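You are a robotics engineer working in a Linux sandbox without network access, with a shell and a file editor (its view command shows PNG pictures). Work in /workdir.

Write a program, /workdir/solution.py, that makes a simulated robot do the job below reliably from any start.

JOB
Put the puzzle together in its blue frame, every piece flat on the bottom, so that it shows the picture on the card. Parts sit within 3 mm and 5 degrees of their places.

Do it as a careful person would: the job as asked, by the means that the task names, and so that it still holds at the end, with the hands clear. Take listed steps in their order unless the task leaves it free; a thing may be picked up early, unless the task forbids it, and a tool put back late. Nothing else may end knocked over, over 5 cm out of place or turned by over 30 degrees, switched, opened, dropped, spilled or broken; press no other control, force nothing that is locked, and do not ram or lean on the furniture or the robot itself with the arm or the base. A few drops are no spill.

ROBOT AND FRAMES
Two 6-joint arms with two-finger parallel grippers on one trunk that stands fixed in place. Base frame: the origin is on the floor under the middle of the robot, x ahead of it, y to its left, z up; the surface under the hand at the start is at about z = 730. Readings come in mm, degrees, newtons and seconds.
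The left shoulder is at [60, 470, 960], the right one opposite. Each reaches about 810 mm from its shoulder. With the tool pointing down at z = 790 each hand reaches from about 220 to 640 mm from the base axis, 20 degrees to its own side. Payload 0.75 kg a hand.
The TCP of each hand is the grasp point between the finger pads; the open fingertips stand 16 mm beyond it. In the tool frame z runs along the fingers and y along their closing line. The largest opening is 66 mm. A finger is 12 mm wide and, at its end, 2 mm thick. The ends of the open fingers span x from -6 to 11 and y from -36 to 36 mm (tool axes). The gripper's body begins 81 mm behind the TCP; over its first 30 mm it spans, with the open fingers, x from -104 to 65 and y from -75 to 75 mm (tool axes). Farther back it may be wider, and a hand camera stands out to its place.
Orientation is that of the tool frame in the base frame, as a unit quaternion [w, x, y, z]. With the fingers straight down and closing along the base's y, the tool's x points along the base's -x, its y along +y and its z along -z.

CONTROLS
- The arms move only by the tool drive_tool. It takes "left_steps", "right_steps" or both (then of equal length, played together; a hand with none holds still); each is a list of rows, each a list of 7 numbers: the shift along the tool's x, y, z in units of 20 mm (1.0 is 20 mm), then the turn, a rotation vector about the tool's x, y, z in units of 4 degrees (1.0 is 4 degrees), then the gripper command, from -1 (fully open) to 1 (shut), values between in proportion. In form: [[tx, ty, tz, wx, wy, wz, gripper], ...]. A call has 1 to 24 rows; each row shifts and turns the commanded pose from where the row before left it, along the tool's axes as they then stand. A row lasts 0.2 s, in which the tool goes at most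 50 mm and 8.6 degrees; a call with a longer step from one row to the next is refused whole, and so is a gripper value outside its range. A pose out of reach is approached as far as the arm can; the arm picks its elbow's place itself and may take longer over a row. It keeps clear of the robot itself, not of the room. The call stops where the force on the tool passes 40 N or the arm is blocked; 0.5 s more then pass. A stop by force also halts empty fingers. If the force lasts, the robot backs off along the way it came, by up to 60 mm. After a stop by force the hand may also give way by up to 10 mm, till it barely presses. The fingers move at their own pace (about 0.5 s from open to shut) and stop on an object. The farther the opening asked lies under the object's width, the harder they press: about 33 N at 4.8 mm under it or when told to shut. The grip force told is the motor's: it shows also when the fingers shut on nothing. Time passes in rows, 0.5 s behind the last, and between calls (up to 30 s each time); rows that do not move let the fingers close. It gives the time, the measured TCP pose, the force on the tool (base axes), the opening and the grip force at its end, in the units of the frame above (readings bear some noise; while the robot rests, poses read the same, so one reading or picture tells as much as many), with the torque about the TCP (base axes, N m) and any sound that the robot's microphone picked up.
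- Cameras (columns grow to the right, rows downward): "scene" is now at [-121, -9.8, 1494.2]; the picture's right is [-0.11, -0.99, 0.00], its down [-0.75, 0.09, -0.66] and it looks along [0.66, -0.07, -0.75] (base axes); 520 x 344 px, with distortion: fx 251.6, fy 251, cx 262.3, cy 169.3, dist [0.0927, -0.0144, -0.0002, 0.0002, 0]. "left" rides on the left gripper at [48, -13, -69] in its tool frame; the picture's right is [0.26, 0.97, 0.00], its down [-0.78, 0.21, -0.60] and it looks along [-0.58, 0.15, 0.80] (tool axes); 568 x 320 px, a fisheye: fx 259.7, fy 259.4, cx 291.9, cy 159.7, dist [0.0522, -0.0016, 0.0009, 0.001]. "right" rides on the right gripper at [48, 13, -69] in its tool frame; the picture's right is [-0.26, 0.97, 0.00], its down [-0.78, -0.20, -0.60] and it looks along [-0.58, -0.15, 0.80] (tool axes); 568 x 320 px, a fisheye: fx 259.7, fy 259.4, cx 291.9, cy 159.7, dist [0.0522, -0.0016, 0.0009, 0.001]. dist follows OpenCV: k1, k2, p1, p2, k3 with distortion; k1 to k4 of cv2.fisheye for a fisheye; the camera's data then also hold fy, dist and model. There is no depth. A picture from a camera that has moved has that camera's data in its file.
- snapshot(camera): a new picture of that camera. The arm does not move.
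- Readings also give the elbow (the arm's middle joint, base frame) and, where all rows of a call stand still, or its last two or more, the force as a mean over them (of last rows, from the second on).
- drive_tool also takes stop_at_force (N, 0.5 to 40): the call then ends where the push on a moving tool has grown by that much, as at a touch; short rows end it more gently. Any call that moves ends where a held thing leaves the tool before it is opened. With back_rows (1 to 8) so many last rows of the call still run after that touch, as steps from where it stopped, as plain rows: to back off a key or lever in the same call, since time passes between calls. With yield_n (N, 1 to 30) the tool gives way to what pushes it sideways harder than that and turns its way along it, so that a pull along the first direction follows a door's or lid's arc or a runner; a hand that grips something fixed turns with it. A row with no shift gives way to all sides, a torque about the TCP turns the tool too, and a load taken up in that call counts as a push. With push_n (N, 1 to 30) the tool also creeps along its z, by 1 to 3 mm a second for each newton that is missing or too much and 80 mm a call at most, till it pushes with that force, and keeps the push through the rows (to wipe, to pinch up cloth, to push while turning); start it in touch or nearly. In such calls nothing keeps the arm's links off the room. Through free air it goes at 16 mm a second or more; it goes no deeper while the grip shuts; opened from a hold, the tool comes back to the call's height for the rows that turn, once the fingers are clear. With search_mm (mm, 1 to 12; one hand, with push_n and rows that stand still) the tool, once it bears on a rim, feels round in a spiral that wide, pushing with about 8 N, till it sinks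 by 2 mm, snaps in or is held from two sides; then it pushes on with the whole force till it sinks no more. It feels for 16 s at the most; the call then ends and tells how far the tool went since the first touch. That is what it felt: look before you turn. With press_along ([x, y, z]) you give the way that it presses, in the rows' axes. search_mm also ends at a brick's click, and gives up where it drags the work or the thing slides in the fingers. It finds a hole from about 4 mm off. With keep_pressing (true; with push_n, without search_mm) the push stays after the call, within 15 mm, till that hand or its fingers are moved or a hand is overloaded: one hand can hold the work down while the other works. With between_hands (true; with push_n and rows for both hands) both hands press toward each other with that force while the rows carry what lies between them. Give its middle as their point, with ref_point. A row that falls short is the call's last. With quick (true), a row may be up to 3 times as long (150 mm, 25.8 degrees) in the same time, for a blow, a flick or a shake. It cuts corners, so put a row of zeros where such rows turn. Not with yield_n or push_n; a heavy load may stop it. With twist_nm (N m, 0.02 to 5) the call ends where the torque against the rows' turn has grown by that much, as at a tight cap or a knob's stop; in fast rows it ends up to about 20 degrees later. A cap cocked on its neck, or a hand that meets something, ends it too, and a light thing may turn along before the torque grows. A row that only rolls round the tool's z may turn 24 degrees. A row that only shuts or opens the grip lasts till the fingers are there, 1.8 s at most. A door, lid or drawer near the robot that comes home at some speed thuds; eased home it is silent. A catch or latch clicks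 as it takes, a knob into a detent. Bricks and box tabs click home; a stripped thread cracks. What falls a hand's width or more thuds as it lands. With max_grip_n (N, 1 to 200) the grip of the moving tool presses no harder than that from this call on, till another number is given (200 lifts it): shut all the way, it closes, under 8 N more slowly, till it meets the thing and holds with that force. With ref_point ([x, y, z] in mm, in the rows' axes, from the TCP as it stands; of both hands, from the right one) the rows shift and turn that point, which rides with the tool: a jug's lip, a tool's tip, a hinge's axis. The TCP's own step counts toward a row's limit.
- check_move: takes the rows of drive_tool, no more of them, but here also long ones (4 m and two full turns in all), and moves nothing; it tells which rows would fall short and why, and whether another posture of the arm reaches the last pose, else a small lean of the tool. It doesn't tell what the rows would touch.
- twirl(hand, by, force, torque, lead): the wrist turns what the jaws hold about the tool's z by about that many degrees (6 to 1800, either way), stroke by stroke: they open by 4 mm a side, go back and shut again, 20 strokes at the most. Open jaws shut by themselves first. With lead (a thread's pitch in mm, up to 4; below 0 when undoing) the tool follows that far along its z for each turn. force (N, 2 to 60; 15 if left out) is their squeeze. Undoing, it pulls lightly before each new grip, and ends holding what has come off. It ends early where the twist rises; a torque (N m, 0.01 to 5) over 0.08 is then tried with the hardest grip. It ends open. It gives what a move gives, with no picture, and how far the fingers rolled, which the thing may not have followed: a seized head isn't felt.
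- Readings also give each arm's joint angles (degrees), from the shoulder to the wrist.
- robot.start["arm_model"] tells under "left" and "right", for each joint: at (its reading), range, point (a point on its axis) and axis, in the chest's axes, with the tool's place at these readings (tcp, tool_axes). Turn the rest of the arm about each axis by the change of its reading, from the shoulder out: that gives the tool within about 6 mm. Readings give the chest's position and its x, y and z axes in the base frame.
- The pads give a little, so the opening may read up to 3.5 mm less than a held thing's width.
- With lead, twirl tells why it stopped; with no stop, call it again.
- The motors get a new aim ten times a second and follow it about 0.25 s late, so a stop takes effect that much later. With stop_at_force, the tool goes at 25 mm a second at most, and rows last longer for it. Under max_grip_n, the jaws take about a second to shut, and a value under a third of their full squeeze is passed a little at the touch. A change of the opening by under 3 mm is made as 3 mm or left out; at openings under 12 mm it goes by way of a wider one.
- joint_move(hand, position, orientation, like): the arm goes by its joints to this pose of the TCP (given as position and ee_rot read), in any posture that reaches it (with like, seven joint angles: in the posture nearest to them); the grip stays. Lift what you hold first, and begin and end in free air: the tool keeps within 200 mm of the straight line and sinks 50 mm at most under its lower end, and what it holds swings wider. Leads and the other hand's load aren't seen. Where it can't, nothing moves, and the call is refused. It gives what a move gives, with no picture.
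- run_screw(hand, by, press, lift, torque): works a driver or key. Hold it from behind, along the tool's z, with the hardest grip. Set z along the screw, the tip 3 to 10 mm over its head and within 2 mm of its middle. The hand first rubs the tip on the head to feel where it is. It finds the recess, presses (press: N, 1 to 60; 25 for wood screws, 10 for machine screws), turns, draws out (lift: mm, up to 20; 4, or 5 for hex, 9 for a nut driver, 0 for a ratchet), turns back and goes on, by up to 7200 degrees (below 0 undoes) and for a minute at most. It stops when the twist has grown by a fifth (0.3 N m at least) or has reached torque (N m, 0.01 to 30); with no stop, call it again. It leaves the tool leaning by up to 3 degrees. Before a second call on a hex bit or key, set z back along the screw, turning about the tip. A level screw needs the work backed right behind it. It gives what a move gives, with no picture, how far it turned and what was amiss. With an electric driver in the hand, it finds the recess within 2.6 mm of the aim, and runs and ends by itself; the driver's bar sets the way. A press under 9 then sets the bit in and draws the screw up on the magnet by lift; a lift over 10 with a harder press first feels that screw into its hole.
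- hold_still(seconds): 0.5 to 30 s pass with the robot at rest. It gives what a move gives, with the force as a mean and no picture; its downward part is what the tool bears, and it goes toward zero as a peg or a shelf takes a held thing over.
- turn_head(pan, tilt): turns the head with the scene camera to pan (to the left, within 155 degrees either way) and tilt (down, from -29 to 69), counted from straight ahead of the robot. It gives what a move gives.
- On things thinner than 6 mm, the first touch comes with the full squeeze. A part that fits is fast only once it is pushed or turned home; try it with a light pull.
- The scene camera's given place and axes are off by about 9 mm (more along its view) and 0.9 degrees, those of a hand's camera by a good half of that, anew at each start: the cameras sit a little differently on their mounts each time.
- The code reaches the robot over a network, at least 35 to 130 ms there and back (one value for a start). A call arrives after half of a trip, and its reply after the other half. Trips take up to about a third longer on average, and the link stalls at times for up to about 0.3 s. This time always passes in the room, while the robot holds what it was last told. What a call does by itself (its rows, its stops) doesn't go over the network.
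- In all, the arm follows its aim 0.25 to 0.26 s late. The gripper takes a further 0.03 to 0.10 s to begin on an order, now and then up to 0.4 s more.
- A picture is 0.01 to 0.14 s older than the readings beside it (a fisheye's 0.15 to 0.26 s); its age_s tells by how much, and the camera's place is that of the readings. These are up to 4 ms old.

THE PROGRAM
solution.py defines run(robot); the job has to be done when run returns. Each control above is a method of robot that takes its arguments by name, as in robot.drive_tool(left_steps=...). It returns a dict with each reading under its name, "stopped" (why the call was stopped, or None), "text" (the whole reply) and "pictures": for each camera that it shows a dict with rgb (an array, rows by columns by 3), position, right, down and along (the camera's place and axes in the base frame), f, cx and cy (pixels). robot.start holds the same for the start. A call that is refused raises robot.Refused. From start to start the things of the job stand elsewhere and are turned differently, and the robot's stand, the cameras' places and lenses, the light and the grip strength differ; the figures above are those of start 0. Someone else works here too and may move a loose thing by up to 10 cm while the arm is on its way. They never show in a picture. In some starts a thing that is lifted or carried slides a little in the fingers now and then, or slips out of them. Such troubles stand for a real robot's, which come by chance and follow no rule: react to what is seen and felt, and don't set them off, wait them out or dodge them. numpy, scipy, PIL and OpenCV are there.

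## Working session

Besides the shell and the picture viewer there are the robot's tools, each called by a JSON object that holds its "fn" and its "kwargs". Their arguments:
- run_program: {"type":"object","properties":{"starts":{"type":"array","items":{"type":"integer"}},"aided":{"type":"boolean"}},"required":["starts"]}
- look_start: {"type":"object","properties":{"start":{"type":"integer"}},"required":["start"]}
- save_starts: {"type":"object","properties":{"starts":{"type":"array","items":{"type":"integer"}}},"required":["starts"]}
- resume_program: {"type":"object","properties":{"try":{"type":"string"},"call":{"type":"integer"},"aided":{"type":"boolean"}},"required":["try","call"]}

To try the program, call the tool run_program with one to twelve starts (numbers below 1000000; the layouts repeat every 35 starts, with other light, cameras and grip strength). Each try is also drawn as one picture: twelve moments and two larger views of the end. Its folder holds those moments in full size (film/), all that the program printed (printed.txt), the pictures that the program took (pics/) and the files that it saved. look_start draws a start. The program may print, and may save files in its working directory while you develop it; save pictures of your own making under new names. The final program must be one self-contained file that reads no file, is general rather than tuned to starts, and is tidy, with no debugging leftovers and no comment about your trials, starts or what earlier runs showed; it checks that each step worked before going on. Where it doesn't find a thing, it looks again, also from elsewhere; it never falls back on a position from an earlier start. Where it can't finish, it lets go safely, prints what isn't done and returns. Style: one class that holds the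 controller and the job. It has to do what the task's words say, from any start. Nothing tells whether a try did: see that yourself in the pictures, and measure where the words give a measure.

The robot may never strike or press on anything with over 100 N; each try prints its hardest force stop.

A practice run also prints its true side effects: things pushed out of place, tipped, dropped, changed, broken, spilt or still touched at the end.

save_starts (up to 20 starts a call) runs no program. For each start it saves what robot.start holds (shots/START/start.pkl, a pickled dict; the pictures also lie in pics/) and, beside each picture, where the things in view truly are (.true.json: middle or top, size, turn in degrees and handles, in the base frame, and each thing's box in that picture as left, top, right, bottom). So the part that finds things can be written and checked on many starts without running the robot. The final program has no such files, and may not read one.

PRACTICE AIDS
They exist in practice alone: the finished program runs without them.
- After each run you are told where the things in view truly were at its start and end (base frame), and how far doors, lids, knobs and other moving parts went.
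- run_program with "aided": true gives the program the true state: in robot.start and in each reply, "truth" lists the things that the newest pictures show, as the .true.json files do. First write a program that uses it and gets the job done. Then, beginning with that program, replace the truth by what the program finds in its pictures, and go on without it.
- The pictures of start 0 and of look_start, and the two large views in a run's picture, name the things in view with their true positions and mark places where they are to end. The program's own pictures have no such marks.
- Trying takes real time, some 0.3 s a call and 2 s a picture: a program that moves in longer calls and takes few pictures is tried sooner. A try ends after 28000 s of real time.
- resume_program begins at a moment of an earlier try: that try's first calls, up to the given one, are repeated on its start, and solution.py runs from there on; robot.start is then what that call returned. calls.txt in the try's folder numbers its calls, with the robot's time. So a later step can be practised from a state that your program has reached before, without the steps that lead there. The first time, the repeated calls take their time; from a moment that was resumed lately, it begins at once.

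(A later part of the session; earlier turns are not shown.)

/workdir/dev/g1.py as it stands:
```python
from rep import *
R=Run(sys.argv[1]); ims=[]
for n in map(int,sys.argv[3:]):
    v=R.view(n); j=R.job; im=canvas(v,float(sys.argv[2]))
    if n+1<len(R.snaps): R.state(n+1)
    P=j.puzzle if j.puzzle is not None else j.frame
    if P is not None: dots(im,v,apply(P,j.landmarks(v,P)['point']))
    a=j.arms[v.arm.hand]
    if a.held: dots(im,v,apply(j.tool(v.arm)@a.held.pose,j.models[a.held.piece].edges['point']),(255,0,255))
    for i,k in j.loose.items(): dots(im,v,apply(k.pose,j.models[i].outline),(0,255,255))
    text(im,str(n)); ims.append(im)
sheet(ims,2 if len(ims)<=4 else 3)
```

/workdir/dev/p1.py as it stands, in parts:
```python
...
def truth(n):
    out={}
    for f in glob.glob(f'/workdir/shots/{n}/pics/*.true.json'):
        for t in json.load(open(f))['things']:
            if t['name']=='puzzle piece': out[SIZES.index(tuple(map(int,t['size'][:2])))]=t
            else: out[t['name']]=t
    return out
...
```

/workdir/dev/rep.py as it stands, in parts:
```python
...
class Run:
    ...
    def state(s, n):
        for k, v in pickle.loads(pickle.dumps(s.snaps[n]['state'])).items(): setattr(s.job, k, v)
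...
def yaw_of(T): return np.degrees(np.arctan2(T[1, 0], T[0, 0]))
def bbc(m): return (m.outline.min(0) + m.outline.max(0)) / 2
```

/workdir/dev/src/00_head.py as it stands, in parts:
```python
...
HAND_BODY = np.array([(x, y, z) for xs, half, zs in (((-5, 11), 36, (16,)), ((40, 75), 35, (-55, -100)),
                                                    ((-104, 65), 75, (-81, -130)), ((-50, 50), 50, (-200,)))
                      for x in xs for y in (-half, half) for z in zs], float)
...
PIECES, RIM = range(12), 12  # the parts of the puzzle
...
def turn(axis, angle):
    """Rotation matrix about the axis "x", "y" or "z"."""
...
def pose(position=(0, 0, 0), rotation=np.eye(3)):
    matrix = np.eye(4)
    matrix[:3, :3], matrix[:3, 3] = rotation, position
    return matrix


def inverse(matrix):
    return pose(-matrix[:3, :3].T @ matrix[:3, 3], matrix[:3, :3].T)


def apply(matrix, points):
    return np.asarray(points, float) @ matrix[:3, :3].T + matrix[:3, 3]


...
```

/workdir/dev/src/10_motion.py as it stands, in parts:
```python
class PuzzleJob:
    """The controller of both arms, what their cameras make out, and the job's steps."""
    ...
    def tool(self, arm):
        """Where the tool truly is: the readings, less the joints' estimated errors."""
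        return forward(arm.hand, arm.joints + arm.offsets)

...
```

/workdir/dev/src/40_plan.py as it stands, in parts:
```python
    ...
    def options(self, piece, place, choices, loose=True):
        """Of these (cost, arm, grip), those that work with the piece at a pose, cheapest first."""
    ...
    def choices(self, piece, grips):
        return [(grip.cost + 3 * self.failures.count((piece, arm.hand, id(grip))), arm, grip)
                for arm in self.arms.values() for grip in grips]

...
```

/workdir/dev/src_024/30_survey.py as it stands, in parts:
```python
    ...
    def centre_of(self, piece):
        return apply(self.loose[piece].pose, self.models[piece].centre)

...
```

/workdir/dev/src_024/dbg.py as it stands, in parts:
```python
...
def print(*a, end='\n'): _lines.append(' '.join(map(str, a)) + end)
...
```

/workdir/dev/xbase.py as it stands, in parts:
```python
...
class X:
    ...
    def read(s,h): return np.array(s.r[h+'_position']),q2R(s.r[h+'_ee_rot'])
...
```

View /workdir/runs/028_start21/film.png

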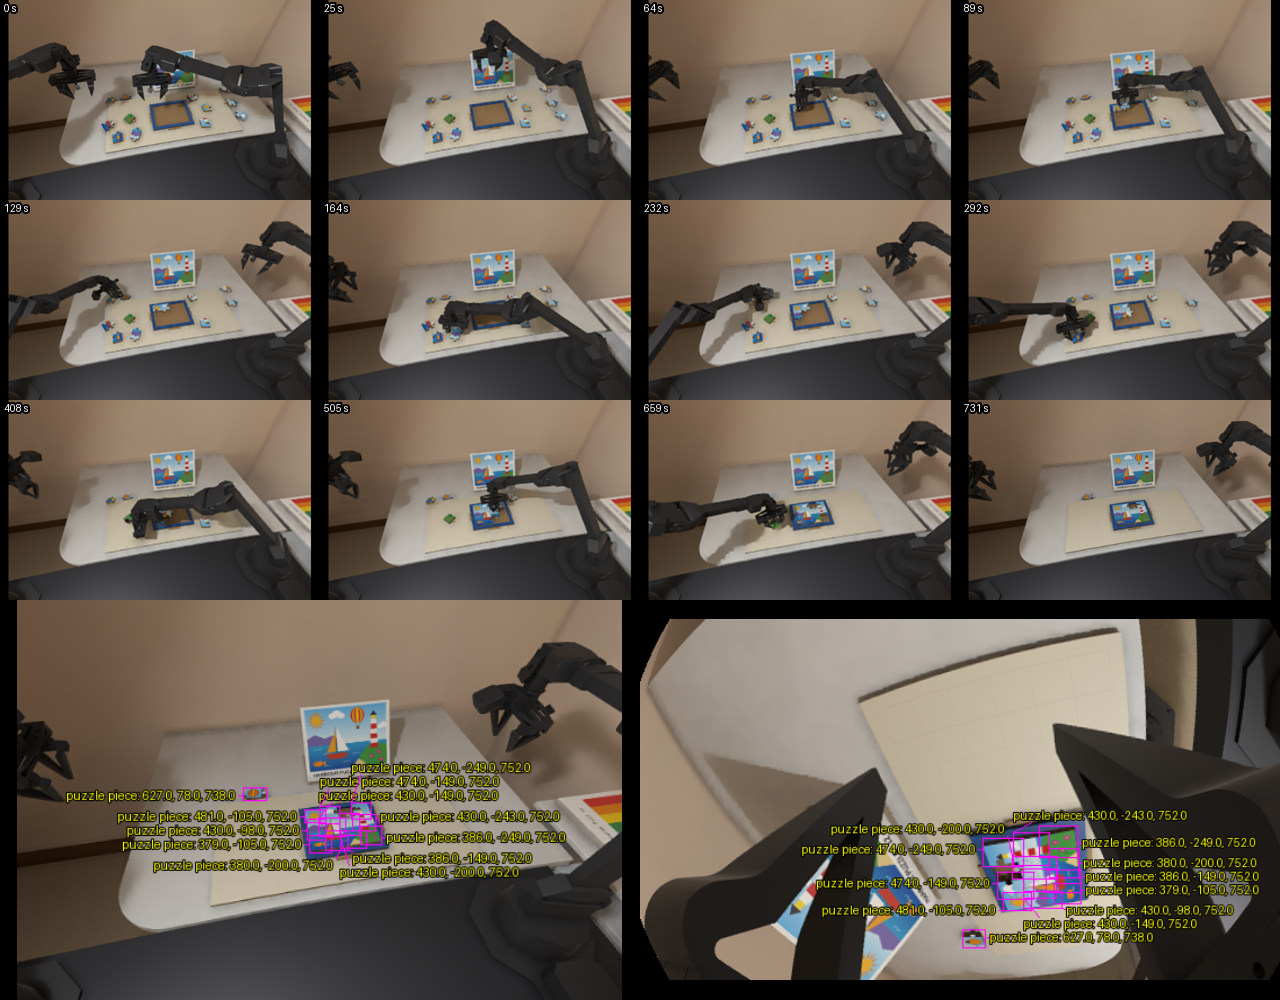

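```bash
cd /workdir/dev; rm -f out/m.png; python g1.py 028_start21 0.95 32 34 72 74 75 76 77 80 88; cat > t1.py <<'EOF'
from rep import *
R=Run('028_start21'); j=R.job
for n in (34,74,88):
    R.state(n); a=j.arms['left']; T=j.tool(a)
    print(n,'joints',a.joints,'aim',a.aim,'open',a.opening); print(' tips',apply(T,[[8,a.opening/2,16],[-2,a.opening/2,16],[8,-a.opening/2,16],[-2,-a.opening/2,16]]).tolist()); 
    print(' local',apply(inverse(j.frame)@T,[[8,a.opening/2,16],[-2,a.opening/2,16],[8,-a.opening/2,16],[-2,-a.opening/2,16]]))
    b=apply(T,HAND_BODY); print(' body',b[np.argsort(b[:,2])[:7]]); print(' force',R.snaps[n]['rep'].get('left_ft_force'), R.log[R.log.index(R.snaps[n])-1]['rep']['left_ft_force'])
R.state(len(R.snaps)-1); print(j.loose.keys(), j.centre_of(10), yaw_of(j.loose[10].pose), j.frame[:3,3])
EOF
python t1.py
```

```text
34 joints [ -27.83   61.4    52.98  -22.98   37.28 -119.5 ] aim [ -28.09   62.08   53.48  -22.61   36.81 -119.38] open 61.0
 tips [[605.85911257611, 93.27874075266675, 747.3237084390385], [603.0933331332495, 101.34469627273216, 742.0996462627453], [660.8799325809346, 118.01096303138425, 756.3805592798551], [658.1141531380741, 126.07691855144967, 751.156497103562]]
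 local [[-266.57  171.36  -13.77]
 [-274.64  168.59  -19.  ]
 [-291.34  226.37   -4.72]
 [-299.4   223.6    -9.94]]
 body [[597.3  101.53 739.72]
 [601.73  88.63 748.07]
 [662.25 130.73 750.41]
 [666.67 117.82 758.76]
 [502.58 207.3  763.66]
 [637.88 268.12 785.93]
 [486.34 228.37 804.8 ]]
 force None [-8.0, 4.5, 7.8]
74 joints [ -25.07   64.6    48.32  -34.23   43.95 -113.46] aim [ -25.11   64.86   48.24  -34.12   43.43 -113.4 ] open 61.0
 tips [[604.349729596109, 93.63387596302744, 748.0156990990932], [601.0629234318635, 101.09575310086959, 742.2262867957219], [660.1388508049861, 118.30286378367701, 748.1381517261113], [656.8520446407407, 125.76474092151916, 742.34873942274]]
 local [[-266.93  169.85  -13.08]
 [-274.39  166.56  -18.87]
 [-291.63  225.63  -12.96]
 [-299.09  222.34  -18.75]]
 body [[595.05 101.11 740.48]
 [660.9  130.23 740.62]
 [600.31  89.17 749.74]
 [666.16 118.29 749.89]
 [503.98 210.51 762.18]
 [641.17 271.17 762.48]
 [492.44 236.42 802.13]]
 force None [-11.2, 4.8, 4.9]
88 joints [-35.22  64.04  50.71  11.32  28.79 153.4 ] aim [-35.49  62.64  51.74  11.19  28.55 154.2 ] open 61.2
 tips [[641.6792623534934, 54.28200152667208, 751.8102796784738], [633.7039758473113, 55.41980591835342, 745.8857369694892], [656.6932712894679, 112.9332525970499, 742.8631972741376], [648.7179847832858, 114.07105698873124, 736.9386545651531]]
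 local [[-227.6   207.21   -9.29]
 [-228.73  199.23  -15.21]
 [-286.26  222.19  -18.23]
 [-287.39  214.21  -24.16]]
 body [[647.65 119.59 734.37]
 [660.41 117.77 743.85]
 [629.99  50.59 744.9 ]
 [524.8  193.64 746.86]
 [642.75  48.77 754.38]
 [488.    49.88 768.79]
 [497.8  206.47 785.68]]
 force None [12.3, -8.8, -3.0]
dict_keys([10, 3]) [628.29  83.96 747.95] 87.20267507092797 [ 434.34 -173.2   761.1 ]
```

View /workdir/dev/out/m.png

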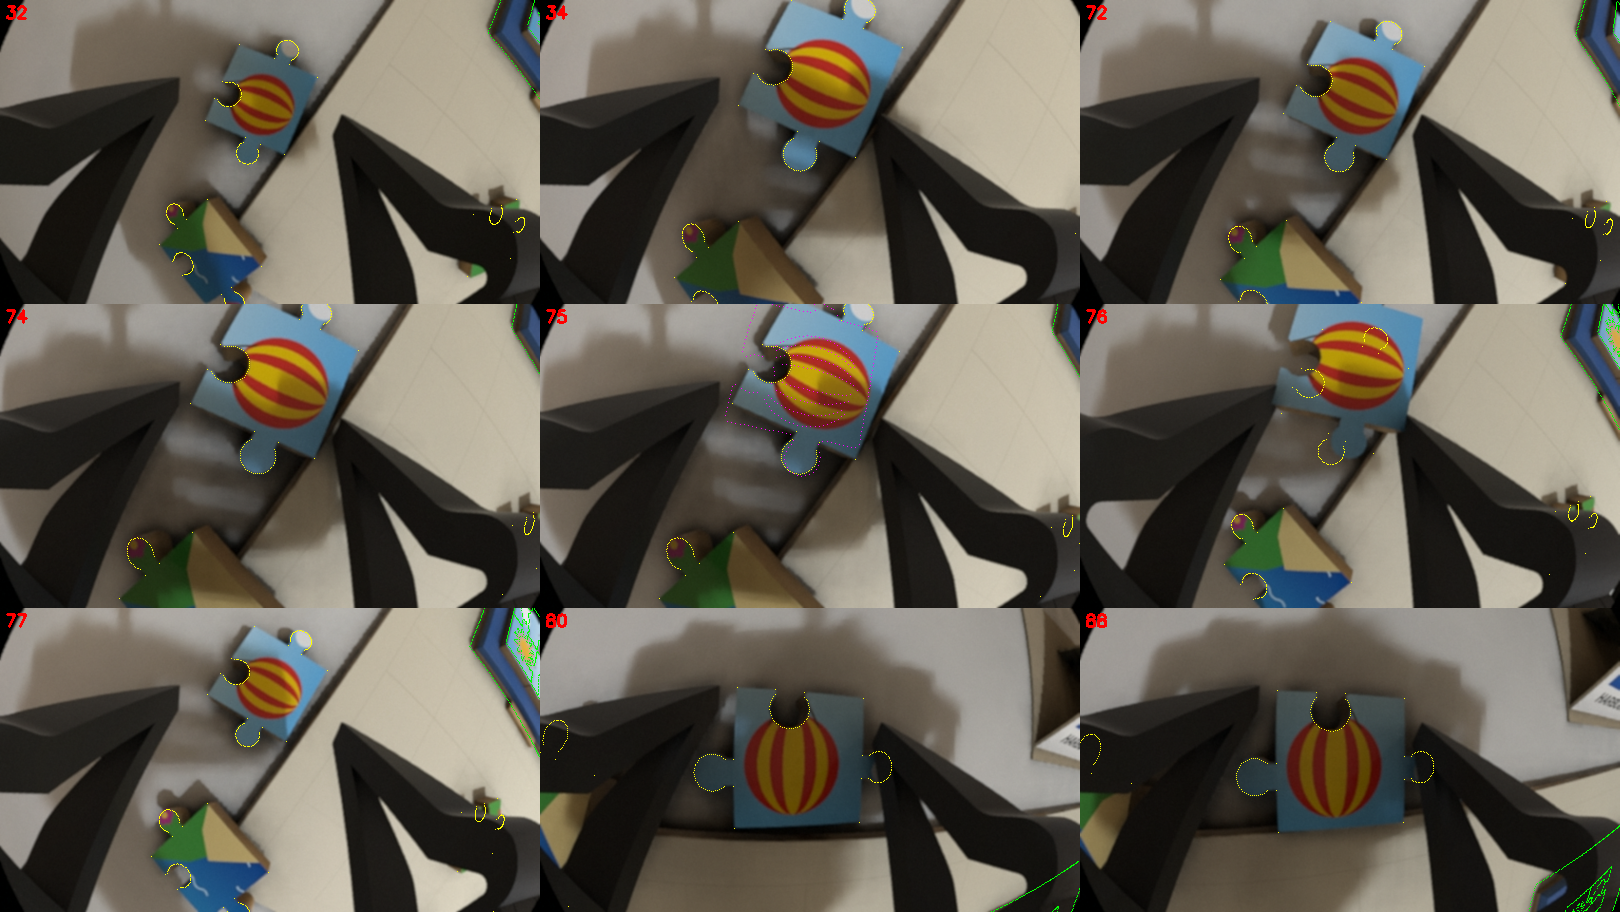

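```bash
cd /workdir/dev; cat p1.py; for d in ../runs/02[0-8]_*; do [ -f $d/notes.txt ] && awk -v d=$(basename $d) '/== piece/{cur=$4" "$5; sub(/.*(True|False)/,"",$0); pos=$0} /GIVE UP/{ if (prev !~ /GONE|VANISHED/) print d, cur, pos} !/snap/{prev=$0}' $d/notes.txt; done | sed 's/  */ /g'; ls ../shots | wc -l
```

```text
exec(open('rep.py').read())
def truth(n):
    out={}
    for f in glob.glob(f'/workdir/shots/{n}/pics/*.true.json'):
        for t in json.load(open(f))['things']:
            if t['name']=='puzzle piece': out[SIZES.index(tuple(map(int,t['size'][:2])))]=t
            else: out[t['name']]=t
    return out
j=None;tot=0
for n in range(35):
    tr=truth(n)
    tr.setdefault('puzzle frame',tr.get('cream project board'))
    if tr['puzzle frame'] is None: print(n,'no frame');continue
    if j is None: j=PuzzleJob(SimpleNamespace(start=pickle.load(open('../shots/0/start.pkl','rb'))));j.allowed=lambda a,t:True
    j.frame=pose((*tr['puzzle frame']['centre'][:2],758),turn('z',-90));c=tr.get('harbour picture card')
    j.card=pose((*c['centre'][:2],851),turn('z',c['yaw'])@turn('x',61)) if c else pose((j.frame[0,3]+320,j.frame[1,3],851),turn('z',-90)@turn('x',61))
    j.placed={};j.loose={i:SimpleNamespace(pose=pose(np.add(tr[i]['centre'],(0,0,8)),turn('z',tr[i]['yaw']))@pose(-bbc(j.models[i]))) for i in PIECES if i in tr}
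    out=[];t=time.time()
    for i in PIECES:
        if i not in j.loose: j.placed[i]=np.eye(4);out.append(f'({i}?)')
    for k in range(30):
        if not j.loose: break
        p=j.next_move()
        if p is None: out.append(f'FAIL{[(i,j.centre_of(i)[:2].round().tolist()) for i in j.loose]}');break
        i,(arm,g,rest)=p;out.append(f'{i}'+arm.hand[0]+str(int(round(np.degrees(np.arccos(-g.tool[2,2])))))+('k' if abs(g.facing[(sum(divmod(i,4)))%2])<.5 else '')+('>' if rest is not None else ''))
        if rest is None: del j.loose[i];j.placed[i]=np.eye(4)
        else: j.loose[i].pose=rest;tot+=1
    print(n,j.frame[:2,3].astype(int),' '.join(out),f'{time.time()-t:.0f}s')
print(tot)
021_start21 10 left [630.75 87.95 752.33]
021_start21 10 left [632.39 93.66 747.98]
021_start21 10 left [632.44 93.81 747.81]
021_start21 10 left [632.51 93.66 748.01]
021_start21 10 left [632.43 93.81 748.33]
021_start21 10 left [632.44 93.8 748.17]
021_start21 10 left [632.46 94.02 747.81]
021_start21 10 left [632.39 93.65 748.24]
021_start21 10 left [632.43 93.84 748.2 ]
021_start21 10 left [632.39 93.79 748.23]
021_start21 10 left [632.88 93.82 748.29]
021_start21 10 left [632.54 93.69 748.22]
021_start21 10 left [633.08 93.69 747.96]
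021_start21 10 left [632.31 93.51 748.32]
021_start21 10 left [632.86 93.7 747.96]
021_start21 10 left [632.47 93.72 748.17]
021_start21 10 left [632.79 93.61 748.29]
021_start21 10 left [632.27 93.73 748.25]
021_start21 10 left [632.5 93.83 747.99]
021_start21 10 left [632.43 93.8 747.9 ]
021_start21 10 left [632.31 93.9 748.17]
021_start21 10 left [632.1 93.72 748.02]
021_start21 10 left [632.53 93.67 748.09]
021_start21 10 left [632.51 93.63 748.12]
021_start21 10 left [632.28 93.91 747.94]
021_start21 10 left [632.27 93.87 748.06]
021_start21 10 left [632.69 93.91 748.33]
021_start21 10 left [632.48 93.56 748.29]
021_start21 10 left [632.73 93.61 748.42]
021_start21 10 left [633.21 93.58 748.33]
021_start21 10 left [632.7 93.6 748.42]
021_start21 10 left [632.65 93.81 748.34]
021_start21 10 left [632.55 93.81 748.3 ]
021_start21 10 left [632.31 93.65 747.99]
021_start21 10 left [632.63 93.76 748.13]
021_start21 10 left [632.83 93.73 748.21]
021_start21 10 left [632.93 93.2 748.07]
021_start21 10 left [632.48 93.73 748.25]
021_start21 10 left [632.36 93.74 748.3 ]
021_start21 10 left [632.29 93.33 748.17]
021_start21 10 left [628.54 94. 747.66]
021_start5 3 left [535.85 68.27 754.68]
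022_start56 10 left [630.3 94.84 751.53]
028_start21 10 left [632.9 88.98 750.65]
028_start21 10 left [632.93 94.43 748.17]
028_start21 10 left [633.45 94.09 748.23]
028_start21 10 left [636.65 86.62 748.95]
35
```

```bash
cd /workdir/dev; cat > p2.py <<'EOF'
exec(open('p1.py').read().split('j=None')[0])
j=PuzzleJob(SimpleNamespace(start=pickle.load(open('../shots/0/start.pkl','rb'))));j.allowed=lambda a,t:True
rows=[]
def setup(n):
    tr=truth(n); tr.setdefault('puzzle frame',tr.get('cream project board'))
    if tr['puzzle frame'] is None: return False
    j.frame=pose((*tr['puzzle frame']['centre'][:2],760.3),turn('z',-90));c=tr.get('harbour picture card')
    j.card=pose((*c['centre'][:2],851),turn('z',c['yaw'])@turn('x',61)) if c else pose((j.frame[0,3]+320,j.frame[1,3],851),turn('z',-90)@turn('x',61))
    j.placed={};j.loose={i:SimpleNamespace(pose=pose(np.add(tr[i]['centre'],(0,0,8)),turn('z',tr[i]['yaw']))@pose(-bbc(j.models[i]))) for i in PIECES if i in tr}
    return True
if __name__=='__main__':
  for n in range(35):
    if not setup(n): continue
    for i in j.loose:
        o=j.options(i,j.loose[i].pose,j.choices(i,j.models[i].deep_grips))
        rows.append((round(o[0][0],1) if o else 99,len(o),n,i,j.centre_of(i).round().tolist(),o[0][1].hand if o else ''))
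  print(len(rows))
  for r in sorted(rows,reverse=True)[:16]: print(r)
EOF
python p2.py
```

```text
396
(np.float64(8.5), 4, 21, 10, [630.0, 90.0, 746.0], 'left')
(np.float64(7.5), 21, 5, 3, [534.0, 78.0, 755.0], 'left')
(np.float64(7.5), 19, 34, 3, [606.0, 82.0, 752.0], 'left')
(np.float64(6.1), 8, 15, 1, [561.0, -17.0, 755.0], 'left')
(np.float64(6.0), 16, 16, 1, [575.0, 43.0, 755.0], 'left')
(np.float64(5.8), 19, 29, 7, [579.0, -143.0, 755.0], 'right')
(np.float64(5.5), 8, 12, 4, [574.0, 5.0, 755.0], 'left')
(np.float64(5.4), 15, 8, 1, [541.0, -12.0, 755.0], 'left')
(np.float64(5.3), 19, 29, 3, [619.0, 160.0, 751.0], 'left')
(np.float64(5.2), 11, 7, 1, [617.0, 182.0, 751.0], 'left')
(np.float64(5.1), 17, 19, 7, [536.0, -93.0, 755.0], 'right')
(np.float64(5.1), 12, 26, 1, [550.0, -113.0, 755.0], 'right')
(np.float64(5.0), 27, 16, 10, [588.0, 193.0, 755.0], 'left')
(np.float64(5.0), 10, 10, 10, [559.0, 12.0, 753.0], 'left')
(np.float64(4.5), 22, 3, 2, [618.0, 187.0, 746.0], 'left')
(np.float64(4.5), 15, 31, 1, [540.0, -9.0, 755.0], 'right')
```

```bash
cd /workdir/dev; ls; wc -l src/*; ls ../runs | tail -40
```

```text
a1.py
a2.py
a3.py
a4.py
a5.py
b1.py
b2.py
b3.py
c1.py
c2.py
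cut0.py
d1.py
d2.py
d3.py
d4.py
e0.py
e1.py
e2.py
e3.py
e4.py
ed.py
f1.py
f2.py
f3.py
f4.py
f5.py
fin.py
final.py
fr0.py
g1.py
g2.py
g3.py
g4.py
g5.py
h1.py
h2.py
h3.py
id.pkl
k1.py
lay.py
mk.sh
mk2.py
mkres.py
mont.py
out
p1.py
p2.py
plot.py
r1.py
rep.py
s1.py
s2.py
s3.py
sheet.py
sm.py
src
src_019
src_021
src_024
st1.npy
st1.py
st2.py
st3.py
st4.py
st5.py
t1.py
tex.pkl
views.pkl
views2.pkl
vis0.py
x1.py
x2.py
x3.py
x4.py
x5.py
xbase.py
  412 src/00_head.py
  192 src/10_motion.py
  291 src/20_vision.py
  203 src/30_survey.py
  157 src/40_plan.py
  303 src/50_hands.py
  249 src/60_job.py
   27 src/dbg.py
 1834 total
022_start56
022_start6
022_start64
022_start65
022_start8
023_start20
023_start23
023_start24
023_start25
023_start26
023_start31
023_start32
023_start33
023_start40
023_start49
023_start62
023_start91
024_start1001
024_start10522
024_start11123
024_start12054
024_start2035
024_start3177
024_start4212
024_start5314
024_start6120
024_start7000
024_start8019
024_start9046
025_start4212
026_start4212
027_start4212
028_start14
028_start21
028_start27
028_start3
028_start30
028_start33
028_start4212
028_start9
```

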